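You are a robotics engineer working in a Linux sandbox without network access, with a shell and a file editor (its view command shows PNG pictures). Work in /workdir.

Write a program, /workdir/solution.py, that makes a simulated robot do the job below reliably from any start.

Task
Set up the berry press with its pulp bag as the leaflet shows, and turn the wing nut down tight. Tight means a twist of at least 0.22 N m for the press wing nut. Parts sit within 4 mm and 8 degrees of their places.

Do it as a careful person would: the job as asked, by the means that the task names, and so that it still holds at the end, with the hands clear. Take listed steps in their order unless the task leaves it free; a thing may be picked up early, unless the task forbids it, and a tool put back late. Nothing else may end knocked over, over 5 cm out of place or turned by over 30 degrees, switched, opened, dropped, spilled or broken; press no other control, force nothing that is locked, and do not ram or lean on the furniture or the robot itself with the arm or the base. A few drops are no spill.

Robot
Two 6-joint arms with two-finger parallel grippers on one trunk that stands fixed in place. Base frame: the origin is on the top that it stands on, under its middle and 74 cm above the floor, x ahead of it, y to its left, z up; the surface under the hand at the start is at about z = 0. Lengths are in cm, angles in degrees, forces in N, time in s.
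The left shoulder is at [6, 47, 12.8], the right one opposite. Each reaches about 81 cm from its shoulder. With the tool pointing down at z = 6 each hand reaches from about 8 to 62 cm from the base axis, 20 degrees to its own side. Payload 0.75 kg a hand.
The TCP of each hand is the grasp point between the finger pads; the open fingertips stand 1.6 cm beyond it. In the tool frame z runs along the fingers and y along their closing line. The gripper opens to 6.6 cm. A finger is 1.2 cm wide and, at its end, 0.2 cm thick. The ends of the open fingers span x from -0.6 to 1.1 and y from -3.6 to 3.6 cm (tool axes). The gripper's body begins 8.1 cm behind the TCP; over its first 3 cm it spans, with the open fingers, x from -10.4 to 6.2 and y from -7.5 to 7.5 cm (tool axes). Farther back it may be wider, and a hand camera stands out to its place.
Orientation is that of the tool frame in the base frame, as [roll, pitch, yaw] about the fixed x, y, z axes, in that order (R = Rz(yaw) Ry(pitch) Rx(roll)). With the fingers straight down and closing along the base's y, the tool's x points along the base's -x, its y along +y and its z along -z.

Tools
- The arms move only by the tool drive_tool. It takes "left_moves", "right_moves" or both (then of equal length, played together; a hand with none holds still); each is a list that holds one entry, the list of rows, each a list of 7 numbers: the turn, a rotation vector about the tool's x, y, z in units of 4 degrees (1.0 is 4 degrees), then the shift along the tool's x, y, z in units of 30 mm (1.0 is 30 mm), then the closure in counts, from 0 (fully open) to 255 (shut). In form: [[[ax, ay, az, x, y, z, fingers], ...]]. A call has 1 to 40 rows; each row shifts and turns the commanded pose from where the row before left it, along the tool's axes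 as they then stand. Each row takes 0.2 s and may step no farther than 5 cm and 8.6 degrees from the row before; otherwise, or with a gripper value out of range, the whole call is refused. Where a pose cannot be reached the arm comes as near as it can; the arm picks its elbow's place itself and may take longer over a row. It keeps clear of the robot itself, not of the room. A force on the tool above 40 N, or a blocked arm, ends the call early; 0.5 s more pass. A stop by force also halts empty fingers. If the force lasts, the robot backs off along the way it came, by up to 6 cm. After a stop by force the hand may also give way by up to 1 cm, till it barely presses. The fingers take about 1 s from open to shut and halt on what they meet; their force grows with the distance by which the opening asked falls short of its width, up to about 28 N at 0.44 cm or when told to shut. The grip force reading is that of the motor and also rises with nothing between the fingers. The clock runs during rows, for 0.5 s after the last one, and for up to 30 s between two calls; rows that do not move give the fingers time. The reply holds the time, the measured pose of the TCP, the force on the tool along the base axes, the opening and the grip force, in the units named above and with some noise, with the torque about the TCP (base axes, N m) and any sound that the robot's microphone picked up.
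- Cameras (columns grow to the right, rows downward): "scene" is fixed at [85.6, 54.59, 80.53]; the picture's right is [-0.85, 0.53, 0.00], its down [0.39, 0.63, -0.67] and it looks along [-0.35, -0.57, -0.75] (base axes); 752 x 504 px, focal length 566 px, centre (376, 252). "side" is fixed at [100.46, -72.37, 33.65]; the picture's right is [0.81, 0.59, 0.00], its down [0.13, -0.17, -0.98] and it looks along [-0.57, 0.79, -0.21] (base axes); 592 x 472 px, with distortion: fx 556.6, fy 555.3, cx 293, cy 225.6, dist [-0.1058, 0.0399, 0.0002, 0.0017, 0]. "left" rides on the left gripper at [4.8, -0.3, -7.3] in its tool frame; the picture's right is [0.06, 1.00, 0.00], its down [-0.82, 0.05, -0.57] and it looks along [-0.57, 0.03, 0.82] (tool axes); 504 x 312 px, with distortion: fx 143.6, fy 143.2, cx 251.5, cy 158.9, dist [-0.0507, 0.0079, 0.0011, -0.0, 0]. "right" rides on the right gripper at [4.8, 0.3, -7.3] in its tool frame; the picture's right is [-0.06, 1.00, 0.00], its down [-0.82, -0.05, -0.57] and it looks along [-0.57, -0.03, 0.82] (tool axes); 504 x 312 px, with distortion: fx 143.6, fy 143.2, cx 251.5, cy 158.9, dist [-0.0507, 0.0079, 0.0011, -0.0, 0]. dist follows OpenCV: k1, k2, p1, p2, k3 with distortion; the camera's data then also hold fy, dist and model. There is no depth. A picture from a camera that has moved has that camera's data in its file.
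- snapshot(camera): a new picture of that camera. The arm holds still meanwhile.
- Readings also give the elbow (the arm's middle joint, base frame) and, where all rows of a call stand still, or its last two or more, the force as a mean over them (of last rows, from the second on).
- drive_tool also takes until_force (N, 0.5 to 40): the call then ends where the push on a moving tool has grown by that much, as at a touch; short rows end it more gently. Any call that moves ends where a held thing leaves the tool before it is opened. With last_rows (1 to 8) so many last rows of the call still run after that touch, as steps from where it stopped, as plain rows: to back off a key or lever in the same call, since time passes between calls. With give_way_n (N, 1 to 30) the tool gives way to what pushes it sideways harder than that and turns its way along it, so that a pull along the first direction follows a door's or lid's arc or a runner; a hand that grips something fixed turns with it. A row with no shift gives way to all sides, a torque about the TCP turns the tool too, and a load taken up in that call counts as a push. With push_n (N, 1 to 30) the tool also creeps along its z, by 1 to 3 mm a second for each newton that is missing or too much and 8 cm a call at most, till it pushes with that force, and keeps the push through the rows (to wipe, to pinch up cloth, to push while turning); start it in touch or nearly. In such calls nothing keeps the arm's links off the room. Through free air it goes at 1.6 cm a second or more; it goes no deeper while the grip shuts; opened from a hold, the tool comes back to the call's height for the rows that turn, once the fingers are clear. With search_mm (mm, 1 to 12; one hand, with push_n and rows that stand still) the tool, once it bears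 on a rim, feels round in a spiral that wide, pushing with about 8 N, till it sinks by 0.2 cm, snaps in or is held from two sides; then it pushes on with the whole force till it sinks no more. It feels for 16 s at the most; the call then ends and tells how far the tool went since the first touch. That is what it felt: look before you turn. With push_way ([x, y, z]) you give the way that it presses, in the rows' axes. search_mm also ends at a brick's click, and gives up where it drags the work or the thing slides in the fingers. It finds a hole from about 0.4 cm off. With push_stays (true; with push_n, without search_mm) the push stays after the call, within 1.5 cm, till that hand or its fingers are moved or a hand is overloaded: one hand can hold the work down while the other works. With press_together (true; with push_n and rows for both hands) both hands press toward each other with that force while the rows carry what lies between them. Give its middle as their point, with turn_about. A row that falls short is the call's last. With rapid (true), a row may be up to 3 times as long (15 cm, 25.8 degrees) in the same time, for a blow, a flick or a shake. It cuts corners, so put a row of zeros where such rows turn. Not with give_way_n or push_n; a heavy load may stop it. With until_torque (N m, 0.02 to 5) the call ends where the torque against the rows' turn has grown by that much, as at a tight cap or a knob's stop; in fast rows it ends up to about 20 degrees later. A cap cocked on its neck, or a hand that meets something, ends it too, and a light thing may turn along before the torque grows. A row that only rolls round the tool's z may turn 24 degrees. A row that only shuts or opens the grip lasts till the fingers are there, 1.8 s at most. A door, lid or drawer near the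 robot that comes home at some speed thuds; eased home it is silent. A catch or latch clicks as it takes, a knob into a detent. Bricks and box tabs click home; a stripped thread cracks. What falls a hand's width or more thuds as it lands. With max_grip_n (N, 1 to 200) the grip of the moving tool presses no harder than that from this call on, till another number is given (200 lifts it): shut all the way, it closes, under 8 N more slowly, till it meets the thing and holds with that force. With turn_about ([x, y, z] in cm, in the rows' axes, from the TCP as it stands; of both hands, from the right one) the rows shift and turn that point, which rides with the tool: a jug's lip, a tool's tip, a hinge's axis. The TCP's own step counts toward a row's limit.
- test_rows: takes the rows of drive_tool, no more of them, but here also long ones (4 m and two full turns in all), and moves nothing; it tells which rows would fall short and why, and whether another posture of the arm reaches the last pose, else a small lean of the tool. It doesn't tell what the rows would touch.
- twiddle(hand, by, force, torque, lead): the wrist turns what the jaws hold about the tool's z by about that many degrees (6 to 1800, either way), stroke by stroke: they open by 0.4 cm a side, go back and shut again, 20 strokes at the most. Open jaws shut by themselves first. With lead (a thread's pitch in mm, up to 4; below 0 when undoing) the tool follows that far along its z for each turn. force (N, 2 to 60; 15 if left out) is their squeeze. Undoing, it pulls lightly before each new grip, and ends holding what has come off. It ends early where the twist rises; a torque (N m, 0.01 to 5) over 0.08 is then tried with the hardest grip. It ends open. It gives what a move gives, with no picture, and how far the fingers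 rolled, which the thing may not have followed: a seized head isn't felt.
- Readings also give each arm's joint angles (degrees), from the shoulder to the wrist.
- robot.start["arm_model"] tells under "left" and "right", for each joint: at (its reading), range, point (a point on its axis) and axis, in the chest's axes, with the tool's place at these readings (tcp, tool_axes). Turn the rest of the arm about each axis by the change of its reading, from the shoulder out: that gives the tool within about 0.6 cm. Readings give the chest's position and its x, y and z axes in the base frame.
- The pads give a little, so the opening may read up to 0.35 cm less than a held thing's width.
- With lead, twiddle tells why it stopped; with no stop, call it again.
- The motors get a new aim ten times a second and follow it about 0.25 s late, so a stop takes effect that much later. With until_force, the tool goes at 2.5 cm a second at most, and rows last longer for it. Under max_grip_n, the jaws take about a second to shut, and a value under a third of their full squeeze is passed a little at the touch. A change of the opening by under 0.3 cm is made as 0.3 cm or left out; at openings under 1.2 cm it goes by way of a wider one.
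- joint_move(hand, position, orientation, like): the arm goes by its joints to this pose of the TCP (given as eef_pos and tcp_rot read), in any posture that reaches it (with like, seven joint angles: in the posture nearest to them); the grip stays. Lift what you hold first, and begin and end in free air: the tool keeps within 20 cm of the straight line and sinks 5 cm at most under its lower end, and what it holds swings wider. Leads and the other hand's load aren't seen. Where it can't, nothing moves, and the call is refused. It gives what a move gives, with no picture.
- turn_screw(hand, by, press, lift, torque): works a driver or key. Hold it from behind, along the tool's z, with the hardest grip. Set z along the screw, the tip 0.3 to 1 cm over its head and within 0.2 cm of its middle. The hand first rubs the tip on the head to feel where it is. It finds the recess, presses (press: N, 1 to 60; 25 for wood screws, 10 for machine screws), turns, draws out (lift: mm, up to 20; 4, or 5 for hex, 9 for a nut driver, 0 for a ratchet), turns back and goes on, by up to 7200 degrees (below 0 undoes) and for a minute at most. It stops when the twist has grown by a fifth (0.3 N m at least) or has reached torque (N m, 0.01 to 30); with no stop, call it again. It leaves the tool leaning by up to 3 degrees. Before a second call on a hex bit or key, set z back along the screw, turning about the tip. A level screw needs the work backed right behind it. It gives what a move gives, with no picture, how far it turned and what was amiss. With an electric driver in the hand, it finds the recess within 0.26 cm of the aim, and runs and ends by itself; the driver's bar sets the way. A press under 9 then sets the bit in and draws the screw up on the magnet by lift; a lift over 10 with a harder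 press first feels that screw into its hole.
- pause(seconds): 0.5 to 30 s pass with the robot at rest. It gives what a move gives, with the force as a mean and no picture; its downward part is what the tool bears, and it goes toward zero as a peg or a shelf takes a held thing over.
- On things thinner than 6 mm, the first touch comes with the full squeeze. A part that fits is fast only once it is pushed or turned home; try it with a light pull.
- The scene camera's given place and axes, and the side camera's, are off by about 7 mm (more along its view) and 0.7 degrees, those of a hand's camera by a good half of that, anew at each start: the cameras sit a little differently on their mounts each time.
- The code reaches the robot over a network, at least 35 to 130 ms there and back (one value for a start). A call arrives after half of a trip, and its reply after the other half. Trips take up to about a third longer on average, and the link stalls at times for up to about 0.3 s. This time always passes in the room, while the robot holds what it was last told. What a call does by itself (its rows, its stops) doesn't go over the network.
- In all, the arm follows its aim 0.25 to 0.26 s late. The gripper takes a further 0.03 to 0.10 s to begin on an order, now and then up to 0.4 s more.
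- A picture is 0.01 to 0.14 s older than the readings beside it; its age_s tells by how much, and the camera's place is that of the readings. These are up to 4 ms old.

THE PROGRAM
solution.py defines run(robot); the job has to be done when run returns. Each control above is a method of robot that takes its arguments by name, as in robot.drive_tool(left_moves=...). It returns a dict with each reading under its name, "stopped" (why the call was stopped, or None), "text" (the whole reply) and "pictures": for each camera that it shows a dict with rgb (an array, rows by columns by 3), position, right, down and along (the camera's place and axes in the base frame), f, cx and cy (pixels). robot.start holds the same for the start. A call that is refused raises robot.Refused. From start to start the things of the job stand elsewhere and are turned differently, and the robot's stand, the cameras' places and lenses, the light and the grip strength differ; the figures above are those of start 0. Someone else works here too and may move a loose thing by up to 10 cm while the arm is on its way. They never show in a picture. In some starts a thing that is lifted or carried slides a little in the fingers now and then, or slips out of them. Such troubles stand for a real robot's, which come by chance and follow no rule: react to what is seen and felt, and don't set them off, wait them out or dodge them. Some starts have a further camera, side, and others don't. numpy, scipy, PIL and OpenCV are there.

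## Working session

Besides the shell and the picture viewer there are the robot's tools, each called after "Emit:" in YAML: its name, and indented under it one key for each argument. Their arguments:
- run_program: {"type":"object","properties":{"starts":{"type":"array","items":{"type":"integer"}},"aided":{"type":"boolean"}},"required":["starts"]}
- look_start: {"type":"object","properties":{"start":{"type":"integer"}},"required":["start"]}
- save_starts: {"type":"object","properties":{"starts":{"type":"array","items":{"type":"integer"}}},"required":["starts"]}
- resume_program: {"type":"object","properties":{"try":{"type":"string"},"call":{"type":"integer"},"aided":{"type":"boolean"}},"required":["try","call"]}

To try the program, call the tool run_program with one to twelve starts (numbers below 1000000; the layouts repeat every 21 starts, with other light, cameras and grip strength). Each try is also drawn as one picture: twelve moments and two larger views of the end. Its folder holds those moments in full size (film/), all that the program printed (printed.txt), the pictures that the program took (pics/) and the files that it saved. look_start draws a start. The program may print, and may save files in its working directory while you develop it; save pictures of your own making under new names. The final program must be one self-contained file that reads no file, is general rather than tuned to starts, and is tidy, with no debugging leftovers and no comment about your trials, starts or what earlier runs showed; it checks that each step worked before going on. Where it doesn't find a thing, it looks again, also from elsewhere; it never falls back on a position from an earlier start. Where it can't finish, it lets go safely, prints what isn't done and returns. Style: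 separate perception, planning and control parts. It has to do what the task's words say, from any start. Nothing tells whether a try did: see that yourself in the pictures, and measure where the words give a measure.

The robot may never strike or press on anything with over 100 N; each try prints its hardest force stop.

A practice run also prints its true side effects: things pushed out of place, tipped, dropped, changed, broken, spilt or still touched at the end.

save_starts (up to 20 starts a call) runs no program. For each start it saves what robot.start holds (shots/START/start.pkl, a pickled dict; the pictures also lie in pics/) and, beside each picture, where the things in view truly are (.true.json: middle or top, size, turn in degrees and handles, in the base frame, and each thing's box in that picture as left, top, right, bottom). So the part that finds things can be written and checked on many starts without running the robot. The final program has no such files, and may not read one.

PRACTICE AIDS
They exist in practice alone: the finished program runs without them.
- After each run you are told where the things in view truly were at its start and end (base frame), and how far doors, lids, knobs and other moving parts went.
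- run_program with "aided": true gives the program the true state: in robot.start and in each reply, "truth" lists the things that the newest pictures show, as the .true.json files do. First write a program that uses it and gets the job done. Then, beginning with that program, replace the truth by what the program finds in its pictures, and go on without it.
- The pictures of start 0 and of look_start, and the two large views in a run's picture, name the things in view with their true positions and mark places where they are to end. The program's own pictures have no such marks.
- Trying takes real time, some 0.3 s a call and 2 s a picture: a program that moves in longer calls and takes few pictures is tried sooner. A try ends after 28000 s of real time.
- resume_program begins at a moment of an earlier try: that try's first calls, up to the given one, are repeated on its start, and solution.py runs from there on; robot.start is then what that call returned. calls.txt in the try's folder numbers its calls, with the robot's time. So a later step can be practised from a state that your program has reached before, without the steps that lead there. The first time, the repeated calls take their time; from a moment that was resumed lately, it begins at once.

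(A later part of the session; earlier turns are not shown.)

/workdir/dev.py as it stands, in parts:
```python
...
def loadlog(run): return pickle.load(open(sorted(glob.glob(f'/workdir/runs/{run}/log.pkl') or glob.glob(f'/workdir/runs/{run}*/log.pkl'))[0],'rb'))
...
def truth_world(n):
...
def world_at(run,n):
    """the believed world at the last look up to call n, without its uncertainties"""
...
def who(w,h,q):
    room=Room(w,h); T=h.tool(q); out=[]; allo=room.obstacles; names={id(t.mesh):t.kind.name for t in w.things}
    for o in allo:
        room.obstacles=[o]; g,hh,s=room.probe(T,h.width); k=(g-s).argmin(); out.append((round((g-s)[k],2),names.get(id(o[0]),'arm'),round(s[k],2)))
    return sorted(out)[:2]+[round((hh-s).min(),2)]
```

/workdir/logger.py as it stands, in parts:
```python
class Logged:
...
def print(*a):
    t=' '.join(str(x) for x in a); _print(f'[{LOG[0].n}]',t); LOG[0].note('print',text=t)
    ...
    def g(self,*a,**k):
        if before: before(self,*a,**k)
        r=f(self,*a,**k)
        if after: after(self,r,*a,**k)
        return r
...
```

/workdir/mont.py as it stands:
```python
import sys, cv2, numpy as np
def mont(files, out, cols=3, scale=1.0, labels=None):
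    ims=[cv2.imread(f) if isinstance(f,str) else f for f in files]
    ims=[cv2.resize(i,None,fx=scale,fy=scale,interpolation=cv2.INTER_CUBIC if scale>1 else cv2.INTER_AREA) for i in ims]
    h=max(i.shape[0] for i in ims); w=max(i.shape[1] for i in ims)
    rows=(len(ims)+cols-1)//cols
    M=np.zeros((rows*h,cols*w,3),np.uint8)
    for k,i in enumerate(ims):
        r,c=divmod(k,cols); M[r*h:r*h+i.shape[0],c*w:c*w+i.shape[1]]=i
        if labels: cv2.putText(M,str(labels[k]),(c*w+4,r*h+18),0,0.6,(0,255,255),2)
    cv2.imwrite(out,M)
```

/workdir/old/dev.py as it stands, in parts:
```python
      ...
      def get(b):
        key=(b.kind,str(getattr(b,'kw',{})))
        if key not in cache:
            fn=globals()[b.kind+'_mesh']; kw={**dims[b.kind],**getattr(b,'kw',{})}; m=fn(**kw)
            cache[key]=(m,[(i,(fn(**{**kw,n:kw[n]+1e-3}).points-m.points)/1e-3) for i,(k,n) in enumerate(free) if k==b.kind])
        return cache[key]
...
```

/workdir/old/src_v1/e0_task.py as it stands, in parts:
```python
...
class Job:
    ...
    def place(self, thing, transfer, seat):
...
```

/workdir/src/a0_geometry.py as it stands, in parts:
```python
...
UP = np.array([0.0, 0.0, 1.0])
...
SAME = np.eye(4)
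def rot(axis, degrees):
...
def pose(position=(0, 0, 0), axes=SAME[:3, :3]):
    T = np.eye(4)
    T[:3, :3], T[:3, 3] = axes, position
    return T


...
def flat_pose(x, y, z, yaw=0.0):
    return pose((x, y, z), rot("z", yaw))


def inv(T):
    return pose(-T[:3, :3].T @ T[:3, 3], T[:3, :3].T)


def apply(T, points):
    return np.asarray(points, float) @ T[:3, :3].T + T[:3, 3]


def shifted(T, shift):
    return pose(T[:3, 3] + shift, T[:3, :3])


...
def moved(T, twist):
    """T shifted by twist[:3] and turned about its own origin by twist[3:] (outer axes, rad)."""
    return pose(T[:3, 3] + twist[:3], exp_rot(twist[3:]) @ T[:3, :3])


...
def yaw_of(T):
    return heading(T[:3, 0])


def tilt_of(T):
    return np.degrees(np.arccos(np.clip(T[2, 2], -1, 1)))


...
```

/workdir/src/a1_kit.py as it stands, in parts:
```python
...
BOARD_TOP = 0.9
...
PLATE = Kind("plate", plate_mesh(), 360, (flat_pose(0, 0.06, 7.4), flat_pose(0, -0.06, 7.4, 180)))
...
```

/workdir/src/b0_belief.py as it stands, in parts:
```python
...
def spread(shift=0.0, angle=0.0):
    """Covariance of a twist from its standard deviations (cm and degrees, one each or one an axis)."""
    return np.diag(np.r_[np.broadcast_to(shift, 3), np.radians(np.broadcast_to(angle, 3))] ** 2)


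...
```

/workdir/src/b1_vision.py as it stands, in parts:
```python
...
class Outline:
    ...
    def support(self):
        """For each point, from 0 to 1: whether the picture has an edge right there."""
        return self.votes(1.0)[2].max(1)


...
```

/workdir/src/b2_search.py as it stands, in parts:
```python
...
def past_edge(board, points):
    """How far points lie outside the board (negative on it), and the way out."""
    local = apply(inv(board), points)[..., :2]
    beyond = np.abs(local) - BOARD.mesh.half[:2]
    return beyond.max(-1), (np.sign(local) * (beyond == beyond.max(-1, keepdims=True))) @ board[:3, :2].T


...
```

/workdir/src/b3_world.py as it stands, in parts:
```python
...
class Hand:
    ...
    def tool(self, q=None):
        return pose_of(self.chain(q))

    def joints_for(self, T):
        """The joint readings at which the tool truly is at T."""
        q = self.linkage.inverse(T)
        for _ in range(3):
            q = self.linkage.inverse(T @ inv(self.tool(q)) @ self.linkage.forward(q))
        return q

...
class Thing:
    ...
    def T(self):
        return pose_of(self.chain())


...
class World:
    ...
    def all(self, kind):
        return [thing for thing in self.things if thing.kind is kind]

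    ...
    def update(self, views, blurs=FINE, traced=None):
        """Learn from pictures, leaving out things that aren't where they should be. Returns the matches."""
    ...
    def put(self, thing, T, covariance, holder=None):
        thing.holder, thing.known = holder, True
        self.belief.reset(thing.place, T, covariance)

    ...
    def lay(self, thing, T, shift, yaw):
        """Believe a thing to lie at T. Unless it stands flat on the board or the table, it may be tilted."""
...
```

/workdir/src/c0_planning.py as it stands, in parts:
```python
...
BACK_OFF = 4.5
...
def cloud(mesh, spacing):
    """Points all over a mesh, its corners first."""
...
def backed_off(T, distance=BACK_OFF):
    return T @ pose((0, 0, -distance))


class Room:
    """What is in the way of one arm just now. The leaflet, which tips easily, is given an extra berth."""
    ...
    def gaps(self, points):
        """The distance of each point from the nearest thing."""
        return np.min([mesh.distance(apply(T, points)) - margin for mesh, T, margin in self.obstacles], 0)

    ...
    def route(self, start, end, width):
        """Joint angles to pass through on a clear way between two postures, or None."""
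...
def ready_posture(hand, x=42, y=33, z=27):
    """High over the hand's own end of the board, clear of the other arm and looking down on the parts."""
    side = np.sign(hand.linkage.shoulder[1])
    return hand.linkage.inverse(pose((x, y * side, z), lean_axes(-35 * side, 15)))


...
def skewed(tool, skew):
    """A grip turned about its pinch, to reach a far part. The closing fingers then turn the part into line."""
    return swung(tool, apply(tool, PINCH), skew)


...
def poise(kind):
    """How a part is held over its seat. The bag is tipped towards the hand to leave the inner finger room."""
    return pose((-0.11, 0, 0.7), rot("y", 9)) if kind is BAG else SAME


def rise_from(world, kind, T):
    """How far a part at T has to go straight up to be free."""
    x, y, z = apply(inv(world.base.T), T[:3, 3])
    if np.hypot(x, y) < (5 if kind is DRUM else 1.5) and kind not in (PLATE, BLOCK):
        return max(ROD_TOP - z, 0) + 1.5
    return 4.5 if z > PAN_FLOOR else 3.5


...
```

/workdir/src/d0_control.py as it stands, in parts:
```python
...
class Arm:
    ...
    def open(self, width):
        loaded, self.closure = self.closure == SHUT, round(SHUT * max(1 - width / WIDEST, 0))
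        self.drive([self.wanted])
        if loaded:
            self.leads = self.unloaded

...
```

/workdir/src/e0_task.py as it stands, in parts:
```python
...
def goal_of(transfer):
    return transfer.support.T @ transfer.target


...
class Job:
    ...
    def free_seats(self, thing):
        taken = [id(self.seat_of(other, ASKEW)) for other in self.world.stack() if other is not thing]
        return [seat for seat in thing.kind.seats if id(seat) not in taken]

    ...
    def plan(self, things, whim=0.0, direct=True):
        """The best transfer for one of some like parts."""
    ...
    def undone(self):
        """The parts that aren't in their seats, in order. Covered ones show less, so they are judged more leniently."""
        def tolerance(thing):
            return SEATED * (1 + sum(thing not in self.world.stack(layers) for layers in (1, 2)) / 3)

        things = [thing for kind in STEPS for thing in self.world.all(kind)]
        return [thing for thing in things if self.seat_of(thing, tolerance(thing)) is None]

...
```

```bash
cd /workdir && export OMP_NUM_THREADS=1 OPENBLAS_NUM_THREADS=1; python tl.py 054_start2018 | grep -E "grasp|Setback" ; cat > t19.py <<'EOF'
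from dev import *
L=loadlog('054_start2018'); n=[d for _,k,d in L if k=='print' and d['text'].startswith('grasp plate')][0]['n']
rng=np.random.default_rng(int(sys.argv[1]))
for trial in range(8):
    w,j=world_at('054_start2018',n)
    P=w.all(PLATE); p=max(P,key=lambda t:t.T[1,3])
    if trial==0: print([ (t.kind.name,t.T[:3,3]) for t in (w.board,w.leaflet,w.base)],yaw_of(w.base.T),yaw_of(w.leaflet.T))
    R=rot('z',100); w.lay(p,pose(np.array([54.5,10,2.5])-R@p.mesh.centre,R),.1,1)
    if trial>1: w.leaflet.place.T=moved(w.leaflet.place.T,rng.normal(0,(.4,.4,0,0,0,.02)))
    x=j.plan(P,0.2*trial); h=x.hand; t=x.thing; t.place.T=t.place.T@x.twin
    h.q=h.joints_for(shifted(t.T@skewed(x.grip.tool,x.skew),3.5*UP)); h.width=x.grip.width; w.put(t,inv(x.grip.tool),spread(),h)
    rise=rise_from(w,t.kind,goal_of(x)); q=h.joints_for(shifted(goal_of(x),rise*UP)@x.grip.tool)
    t0=time.time(); r=Room(w,h).route(h.q,q,h.width)
    print(trial,t is p,h.side,round(x.cost,1),x.support.kind.name,apply(goal_of(x),t.mesh.centre),'lean',round(180-tilt_of(x.target@x.grip.tool)),q.round(),who(w,h,h.q),who(w,h,q),'route',r and len(r),round(time.time()-t0,1))
EOF
python t19.py 0
```

```text
22 # grasp grate right cost 0.6 skew 0 base lean 54
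27 # Setback: the grate isn't where it was
36 # grasp grate right cost 0.7 skew 0 base lean 54
53 # Setback: the right arm has no clear route
61 # Setback: the grate is out of reach
122 # grasp grate right cost 1.8 skew 0 base lean 45
203 # grasp bag right cost 1.5 skew 0 base lean 34
278 # grasp drum right cost 0.9 skew 0 base lean 45
363 # grasp plate left cost 1.4 skew 0 base lean 18
421 # grasp plate left cost 3.7 skew 0 base lean 27
486 # grasp block left cost 1.3 skew 0 base lean 9
547 # grasp block left cost 1.7 skew 0 base lean 27
606 # grasp yoke left cost 0.5 skew 0 base lean 27
681 # grasp ring right cost 0.7 skew 0 base lean 45
737 # grasp nut left cost 0.3 skew 0 base lean 27
[('board', array([34.41, -0.01,  0.9 ])), ('leaflet', array([18.12,  1.82,  0.97])), ('base', array([39.6 , -0.71,  0.93]))] 83.61862642947371 83.54638255245001
0 True left 1.5 base [36.92 -0.41  9.91] lean 18 [ -51.   30.   62.  -13.   76. -132.] [(2.91, 'leaflet', 0.9), (3.75, 'block', 0.3), 3.21] [(-0.1, 'base', 0.3), (0.82, 'leaflet', 0.44), 11.62] route None 1.4
1 True left 1.7 base [36.92 -0.41  9.91] lean 18 [ -51.   30.   62.  -13.   76. -132.] [(2.91, 'leaflet', 0.9), (3.75, 'block', 0.3), 3.21] [(-0.1, 'base', 0.3), (0.82, 'leaflet', 0.44), 11.62] route None 1.3
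2 True left 1.9 base [36.92 -0.41  9.91] lean 18 [ -51.   30.   62.  -13.   76. -132.] [(2.79, 'leaflet', 0.9), (3.75, 'block', 0.3), 3.21] [(-0.1, 'base', 0.3), (0.8, 'leaflet', 0.44), 11.62] route None 1.4
3 True left 1.8 base [36.92 -0.41  9.91] lean 18 [ -51.   30.   62.  -13.   76. -132.] [(2.38, 'leaflet', 0.9), (3.75, 'block', 0.3), 3.21] [(-0.1, 'base', 0.3), (1.2, 'leaflet', 0.44), 11.62] route None 1.4
4 True left 2.3 base [36.92 -0.41  9.91] lean 27 [ -48.   26.   72.  -22.   66. -125.] [(3.75, 'block', 0.3), (4.11, 'yoke', 0.3), 3.21] [(-0.1, 'base', 0.3), (1.22, 'leaflet', 0.5), 11.62] route None 1.8
5 True left 2.4 base [36.92 -0.41  9.91] lean 45 [-44.  22.  84. -45.  52.  73.] [(3.75, 'block', 0.3), (4.11, 'yoke', 0.3), 3.21] [(-0.1, 'base', 0.3), (0.96, 'leaflet', 0.9), 11.62] route 5 2.2
6 True left 2.3 base [36.92 -0.41  9.91] lean 45 [-44.  22.  84. -45.  52.  73.] [(3.75, 'block', 0.3), (4.11, 'yoke', 0.3), 3.21] [(-0.1, 'base', 0.3), (0.72, 'leaflet', 0.9), 11.62] route 5 2.2
7 True left 2.4 base [36.92 -0.41  9.91] lean 36 [-47.  24.  76. -32.  59.  61.] [(3.75, 'block', 0.3), (4.11, 'yoke', 0.3), 3.21] [(-0.1, 'base', 0.3), (0.77, 'leaflet', 0.44), 11.62] route None 2.0
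```

```bash
cd /workdir && export OMP_NUM_THREADS=1 OPENBLAS_NUM_THREADS=1; python tl.py 054_start2019 | awk '$1>560 && $1<960'; python tl.py 054_start2019 700 768 base | cut -c1-190
```

```text
584 # release yoke left cost 0.5 skew 0 base lean 27
596 # grasp ring right cost 5.8 skew 0 base lean 72
613 # carry ring right cost 5.8 skew 0 base lean 72
622 # lower ring right cost 5.0 skew 0 base lean 67
759 # Setback: the right hand is blocked
759 # recover
767 #  find base True was 0.49 moved 0.5 [-0. -0.  0.] tilt 0
767 #  find yoke True was 0.34 moved 0.0 [ 0.  -0.  11.4] tilt 0
771 # carry ring right cost 5.1 skew 0 base lean 67
775 # lower ring right cost 5.1 skew 0 base lean 67
891 # release ring right cost 5.1 skew 0 base lean 67
903 # grasp nut left cost 0.2 skew 0 base lean 27
917 # carry nut left cost 0.2 skew 0 base lean 27
921 # lower nut left cost 0.2 skew 0 base lean 27
946 # release nut left cost 0.2 skew 0 base lean 27
958 # tighten
702 LOOK ['right', 'scene', 'side']  base 0.62 [41.17  0.09  0.96] tilt 0.1 ring 0.55 [41.39  0.29 17.96] tilt 0.8
703 r [41.07 -0.06 18.21] lag [ 0.12 -0.11 -0.24] F [ 9  7 -3] w 3.02
704 r [40.84 -0.08 18.22] lag [-0.11 -0.13 -0.23] F [-2 -2 -6] w 3.02
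705 r [40.96  0.01 18.36] lag [ 0.   -0.04 -0.1 ] F [ 0  0 -7] w 3.02
706 r [40.96  0.02 18.37] lag [-0.   -0.02 -0.09] F [ 0 -1 -5] w 3.02
707 r [40.88  0.13 18.39] lag [-0.08  0.08 -0.07] F [ 2  1 -6] w 3.02
708 r [40.83  0.11 18.4 ] lag [-0.12  0.06 -0.06] F [ 0  2 -6] w 3.02
709 r [40.89  0.1  18.61] lag [-0.06  0.05  0.15] F [ 1  2 -3] w 3.02
710 r [40.98  0.12 18.67] lag [0.02 0.06 0.21] F [ 4  3 -1] w 3.02
711 r [40.98  0.07 18.57] lag [0.02 0.01 0.11] F [2 2 1] w 3.02
712 r [40.98  0.07 18.39] lag [0.02 0.02 0.07] F [1 1 4] w 3.02
713 r [40.98  0.07 17.98] lag [ 0.02  0.02 -0.08] F [1 0 4] w 3.02
714 r [40.99  0.12 17.96] lag [0.03 0.06 0.14] F [-1 -1  5] w 3.02
715 r [40.99  0.1  17.96] lag [0.03 0.04 0.39] F [-4 -2  6] w 3.02
716 r [41.    0.13 17.95] lag [0.04 0.07 0.63] F [-1  0  7] w 3.02
717 r [41.    0.13 17.95] lag [0.04 0.07 0.71] F [-4 -2  6] w 3.02
720 LOOK ['right', 'scene', 'side']  base 0.63 [41.16  0.09  0.96] tilt 0.1 ring 0.55 [40.95  0.15 17.96] tilt 1.0
721 r [41.29 -0.09 18.36] lag [-0.04 -0.05 -0.1 ] F [-2  0 -6] w 3.02
722 r [41.3  -0.08 18.41] lag [-0.03 -0.03 -0.05] F [-2  0 -6] w 3.02
723 r [41.3  -0.07 18.41] lag [-0.03 -0.02 -0.05] F [-2 -2 -5] w 3.02
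724 r [41.44 -0.02 18.38] lag [0.11 0.03 0.22] F [2 1 3] w 3.02
725 r [41.43 -0.03 18.  ] lag [0.09 0.02 0.09] F [ 1 -1  7] w 3.02
726 r [41.44  0.01 17.99] lag [0.11 0.05 0.32] F [2 0 6] w 3.02
727 r [41.46  0.06 17.97] lag [0.12 0.1  0.55] F [2 0 6] w 3.02
728 r [41.46  0.06 17.97] lag [0.12 0.1  0.72] F [4 2 7] w 3.02
731 LOOK ['right', 'scene', 'side']  base 0.63 [41.17  0.09  0.96] tilt 0.1 ring 0.52 [41.42 -0.01 17.94] tilt 0.5
732 r [41.05  0.31 18.19] lag [-0.06 -0.01 -0.25] F [12  8 -3] w 3.02
733 r [41.05  0.3  18.21] lag [-0.06 -0.01 -0.23] F [ 0  0 -6] w 3.02
734 r [41.06  0.33 18.25] lag [-0.05  0.02 -0.19] F [-1  0 -6] w 3.02
735 r [41.11  0.32 18.39] lag [ 0.01  0.01 -0.05] F [ 0 -1 -6] w 3.02
736 r [40.99  0.41 18.13] lag [-0.11  0.09 -0.  ] F [-4 -2  1] w 3.02
737 r [41.13  0.47 17.74] lag [ 0.03  0.15 -0.15] F [1 2 4] w 3.02
738 r [41.21  0.52 17.65] lag [0.1  0.2  0.01] F [8 6 3] w 3.02
739 r [41.12  0.53 17.52] lag [0.01 0.21 0.13] F [11 12  1] w 3.02
740 r [41.12  0.53 17.5 ] lag [0.01 0.22 0.35] F [11 12  2] w 3.02
741 r [41.15  0.55 17.37] lag [0.04 0.23 0.48] F [12 14  1] w 3.02
742 r [41.09  0.52 17.3 ] lag [-0.02  0.21  0.64] F [14 17  2] w 3.02
743 r [41.    0.42 17.19] lag [-0.11  0.1   0.61] F [13 16  0] w 3.02
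744 r [41.    0.41 17.18] lag [-0.11  0.09  0.7 ] F [10 13  1] w 3.02
745 r [41.    0.41 17.17] lag [-0.11  0.09  0.7 ] F [3 9 2] w 3.02
748 LOOK ['right', 'scene', 'side']  base 0.63 [41.06 -0.05  0.96] tilt 0.1 ring 0.55 [40.97  0.45 17.18] tilt 0.8
749 r [40.77  0.22 17.2 ] lag [-0.14  0.5  -0.47] F [15 18 -5] w 3.02
750 r [40.74  0.16 17.16] lag [-0.17  0.45 -0.51] F [14 17 -6] w 3.02
751 r [40.65 -0.06 17.3 ] lag [-0.26  0.23 -0.38] F [13 17 -6] w 3.02
752 r [40.64 -0.11 17.49] lag [-0.28  0.18 -0.19] F [15 16 -6] w 3.02
753 r [40.62 -0.13 17.5 ] lag [-0.29  0.16 -0.18] F [ 7 13 -8] w 3.02
754 r [40.87 -0.37 18.12] lag [-0.05 -0.09  0.44] F [ 4  4 -4] w 3.02
755 r [41.37 -0.76 17.93] lag [ 0.44 -0.48  0.25] F [-8 -8  1] w 3.02
756 r [41.42 -0.59 17.93] lag [ 0.49 -0.31  0.25] F [-6 -7  3] w 3.02
757 r [41.4  -0.57 17.93] lag [ 0.48 -0.29  0.25] F [-1 -3  4] w 3.02
758 r [41.38 -0.56 17.93] lag [ 0.46 -0.28  0.25] F [ 0 -2  4] w 3.02
759 r [41.33 -0.57 17.94] lag [-0.05 -0.01  0.01] F [ 3  2 -1] w 3.02
759 # Setback: the right hand is blocked
759 # recover
760 r [41.28 -0.56 19.06] lag [-0.04  0.   -0.38] F [ 0  0 -6] w 3.02
763 LOOK ['right', 'scene', 'side']  base 0.46 [41.01 -0.14  0.96] tilt 0.1 ring 0.54 [41.38 -0.48 19.1 ] tilt 1.2
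767 LOOK ['scene', 'side', 'left', 'right']  base 0.49 [40.96 -0.21  0.96] tilt 0.1 ring 0.56 [41.35 -0.51 19.09] tilt 1.3
767 #  find base True was 0.49 moved 0.5 [-0. -0.  0.] tilt 0
767 #  find yoke True was 0.34 moved 0.0 [ 0.  -0.  11.4] tilt 0
768 r [41.16 -0.62 20.22] lag [-0.14 -0.07 -0.36] F [ 0  0 -6] w 3.02
```

```bash
cd /workdir && export OMP_NUM_THREADS=1 OPENBLAS_NUM_THREADS=1; python show.py 054_start2019 600:h,608:h,718:h,718:sc,718:si,746:h,746:sc,746:si 2 190; python tl.py 054_start2019 592 635 base,ring | cut -c1-190 | grep -v "^... r"; python tl.py 054_start2019 775 900 base,ring | cut -c1-190 | grep -v "^... r"
```

```text
592 l [42.45 31.72 26.39] lag [-0.17 -0.04  0.04] F [ 5 -3  2] w 6.58
596 LOOK ['scene', 'side', 'left', 'right']  base 0.66 [41.2   0.09  0.96] tilt 0.1 ring 0.76 [63.1 -1.1  0.6] tilt 21.4
596 # grasp ring right cost 5.8 skew 0 base lean 72
601 LOOK ['right', 'scene', 'side']  base 0.63 [41.19  0.08  0.96] tilt 0.1 ring 0.7 [63.09 -1.11  0.59] tilt 21.2
604 LOOK ['right']  base None [41.19  0.08  0.96] tilt 0.1 ring 0.64 [63.09 -1.12  0.6 ] tilt 21.1
609 LOOK ['right']  base None [41.19  0.08  0.96] tilt 0.1 ring 0.38 [63.11 -1.29  0.55] tilt 22.0
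613 LOOK ['right', 'scene', 'side']  base 0.64 [41.19  0.08  0.96] tilt 0.1 ring 0.5 [63.08 -1.41  3.36] tilt 21.0
613 # carry ring right cost 5.8 skew 0 base lean 72
618 LOOK ['right', 'scene', 'side']  base 0.62 [41.18  0.08  0.96] tilt 0.1 ring 0.55 [41.21  0.37 18.99] tilt 4.0
622 LOOK ['right', 'scene', 'side']  base 0.64 [41.17  0.08  0.96] tilt 0.1 ring 0.51 [41.23  0.4  19.14] tilt 1.3
622 # lower ring right cost 5.0 skew 0 base lean 67
626 LOOK ['right', 'scene', 'side']  base 0.63 [41.17  0.08  0.96] tilt 0.1 ring 0.53 [41.08  0.19 18.61] tilt 0.5
775 LOOK ['right', 'scene', 'side']  base 0.62 [40.71 -0.6   0.95] tilt 0.1 ring 0.62 [40.73 -0.67 18.91] tilt 0.8
775 # lower ring right cost 5.1 skew 0 base lean 67
781 LOOK ['right', 'scene', 'side']  base 0.62 [40.7  -0.6   0.95] tilt 0.1 ring 0.59 [40.8  -0.68 18.51] tilt 0.2
802 LOOK ['right', 'scene', 'side']  base 0.6 [40.69 -0.62  0.95] tilt 0.1 ring 0.52 [40.5  -0.51 16.36] tilt 0.5
838 LOOK ['right', 'scene', 'side']  base 0.61 [40.68 -0.66  0.95] tilt 0.1 ring 0.58 [40.7  -0.38 15.08] tilt 1.6
858 LOOK ['right', 'scene', 'side']  base 0.62 [40.63 -0.77  0.95] tilt 0.1 ring 0.53 [40.53 -0.59 15.36] tilt 1.0
891 LOOK ['right', 'scene', 'side']  base 0.61 [40.62 -0.82  0.95] tilt 0.1 ring 0.57 [40.5  -0.66 15.05] tilt 0.6
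891 # release ring right cost 5.1 skew 0 base lean 67
897 LOOK ['right', 'scene', 'side']  base 0.62 [40.6  -0.82  0.95] tilt 0.1 ring 0.62 [40.53 -0.83 14.92] tilt 0.7
```

View /workdir/tmp/a.png

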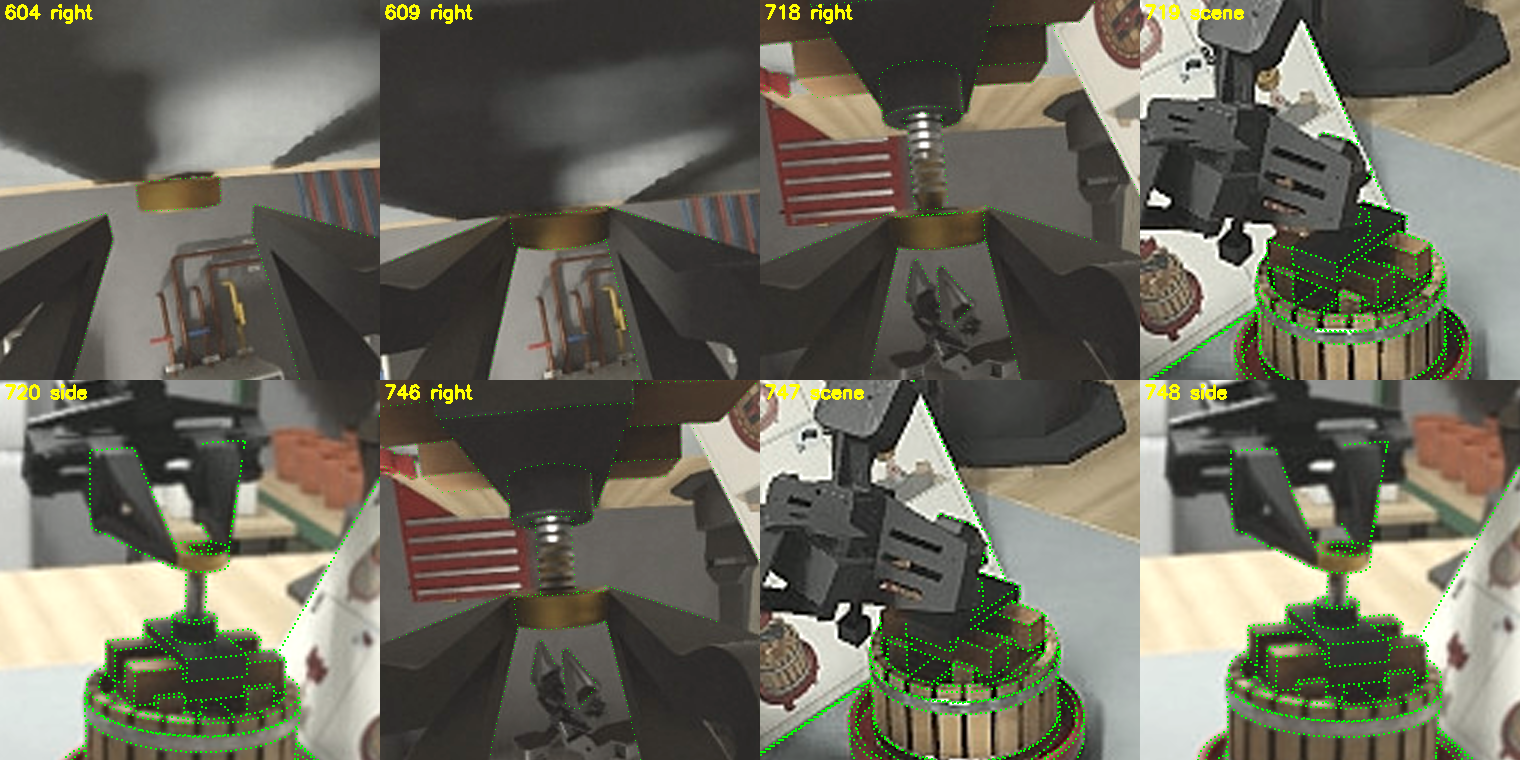

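```bash
cd /workdir && export OMP_NUM_THREADS=1 OPENBLAS_NUM_THREADS=1; mkdir -p tmp/rq; cat > t20.py <<'EOF'
"""collect route queries from whole simulated plans"""
from dev import *
def pk(w,name,what):
    G=globals(); K={id(k):n for n,k in G.items() if isinstance(k,Kind) and n.isupper()}; K.update({id(k.mesh):n+'.mesh' for n,k in G.items() if isinstance(k,Kind) and n.isupper()}); K[id(w.robot)]='None'
    K.update({id(k):n for n,k in G.items() if n in('World','Thing','Hand','Belief','Unknown','View','Linkage')})
    class P(pickle.Pickler):
        def persistent_id(s,o): return K.get(id(o))
    P(open(name,'wb')).dump(what)
for n in map(int,sys.argv[1:]):
    rng=np.random.default_rng(n); w,_=truth_world(n); j=Job.__new__(Job); j.world=w; c=[0]
    w.put(w.base,inv(w.board.T)@flat_pose(*w.base.T[:3,3],yaw_of(w.board.T)),spread(),w.board)
    def query(h,q,tag):
        c[0]+=1; pk(w,f'tmp/rq/{n:02d}_{c[0]:02d}_{tag}.pkl',(w,h.side,q)); h.q=q
    for step in range(18):
        loose=j.undone()
        if not loose: break
        things=[t for t in loose if t.kind is loose[0].kind]
        for t in things:
            if not t.known: w.lay(t,w.base.T@j.free_seats(t)[0],.1,1); break
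            for k in range(30):
                T=moved(t.T,np.r_[rng.uniform(-7,7,2),0,0,0,rng.normal(0,.3)]); T=flat_pose(*T[:2,3],BOARD_TOP,yaw_of(T)); pts=apply(T,cloud(t.mesh,.5))
                if Room(w,w.hands['left'],t).gaps(pts).min()>1 and past_edge(w.board.T,pts)[0].max()<0: w.lay(t,T,.1,1); break
        else:
            try: x=j.plan(things,rng.choice([0,0,.6]))
            except Setback as s: print(n,s); w.lay(things[0],w.base.T@j.free_seats(things[0])[0],.1,1); continue
            h,t=x.hand,x.thing; t.place.T=t.place.T@x.twin; h.width=x.opening; G=t.T@skewed(x.grip.tool,x.skew)
            query(h,h.joints_for(backed_off(G)),t.kind.name+'_go')
            h.q=h.joints_for(shifted(G,rise_from(w,t.kind,t.T)*UP)); h.width=x.grip.width; w.put(t,inv(x.grip.tool),spread(),h)
            if x.sequel:
                query(h,h.joints_for(goal_of(x)@x.grip.tool),t.kind.name+'_meet'); g=h; x=x.sequel; h=x.hand; t.place.T=t.place.T@x.twin; h.width=x.opening; G=t.T@x.grip.tool
                query(h,h.joints_for(backed_off(G)),t.kind.name+'_take'); h.q=h.joints_for(G); h.width=x.grip.width; w.put(t,inv(x.grip.tool),spread(),h)
                g.q=g.joints_for(backed_off(g.tool())); query(g,ready_posture(g),t.kind.name+'_leave')
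            query(h,h.joints_for(shifted(goal_of(x),rise_from(w,t.kind,goal_of(x))*UP)@x.grip.tool),t.kind.name+'_carry')
            w.lay(t,goal_of(x)@(inv(poise(t.kind)) if x.support is w.base else SAME),.1,1); h.width+=.7
            h.q=h.joints_for(shifted(backed_off(goal_of(x)@x.grip.tool,BACK_OFF/2),BACK_OFF/2*UP)); query(h,ready_posture(h),t.kind.name+'_back')
    print(n,c[0],len(j.undone()),flush=True)
EOF
(timeout 560 python t20.py $(seq 0 2 39) > tmp/t20a.txt 2>&1 &  timeout 560 python t20.py $(seq 1 2 39) > tmp/t20b.txt 2>&1; wait); cat tmp/t20a.txt tmp/t20b.txt | tr '\n' ';'; ls tmp/rq | wc -l
```

```text
0 33 0;2 30 0;4 33 0;6 33 0;8 33 0;10 33 0;12 33 0;14 33 0;16 the ring is out of reach;16 30 0;18 30 0;20 39 0;22 33 0;24 30 0;26 33 0;28 39 0;30 33 0;32 33 0;34 30 0;36 30 0;1 33 0;3 30 0;5 33 0;7 36 0;9 30 0;11 36 0;13 30 0;15 30 0;17 33 0;19 30 0;21 39 0;23 30 0;25 33 0;27 33 0;29 33 0;31 33 0;33 33 0;35 33 0;37 30 0;39 33 0;1278
```

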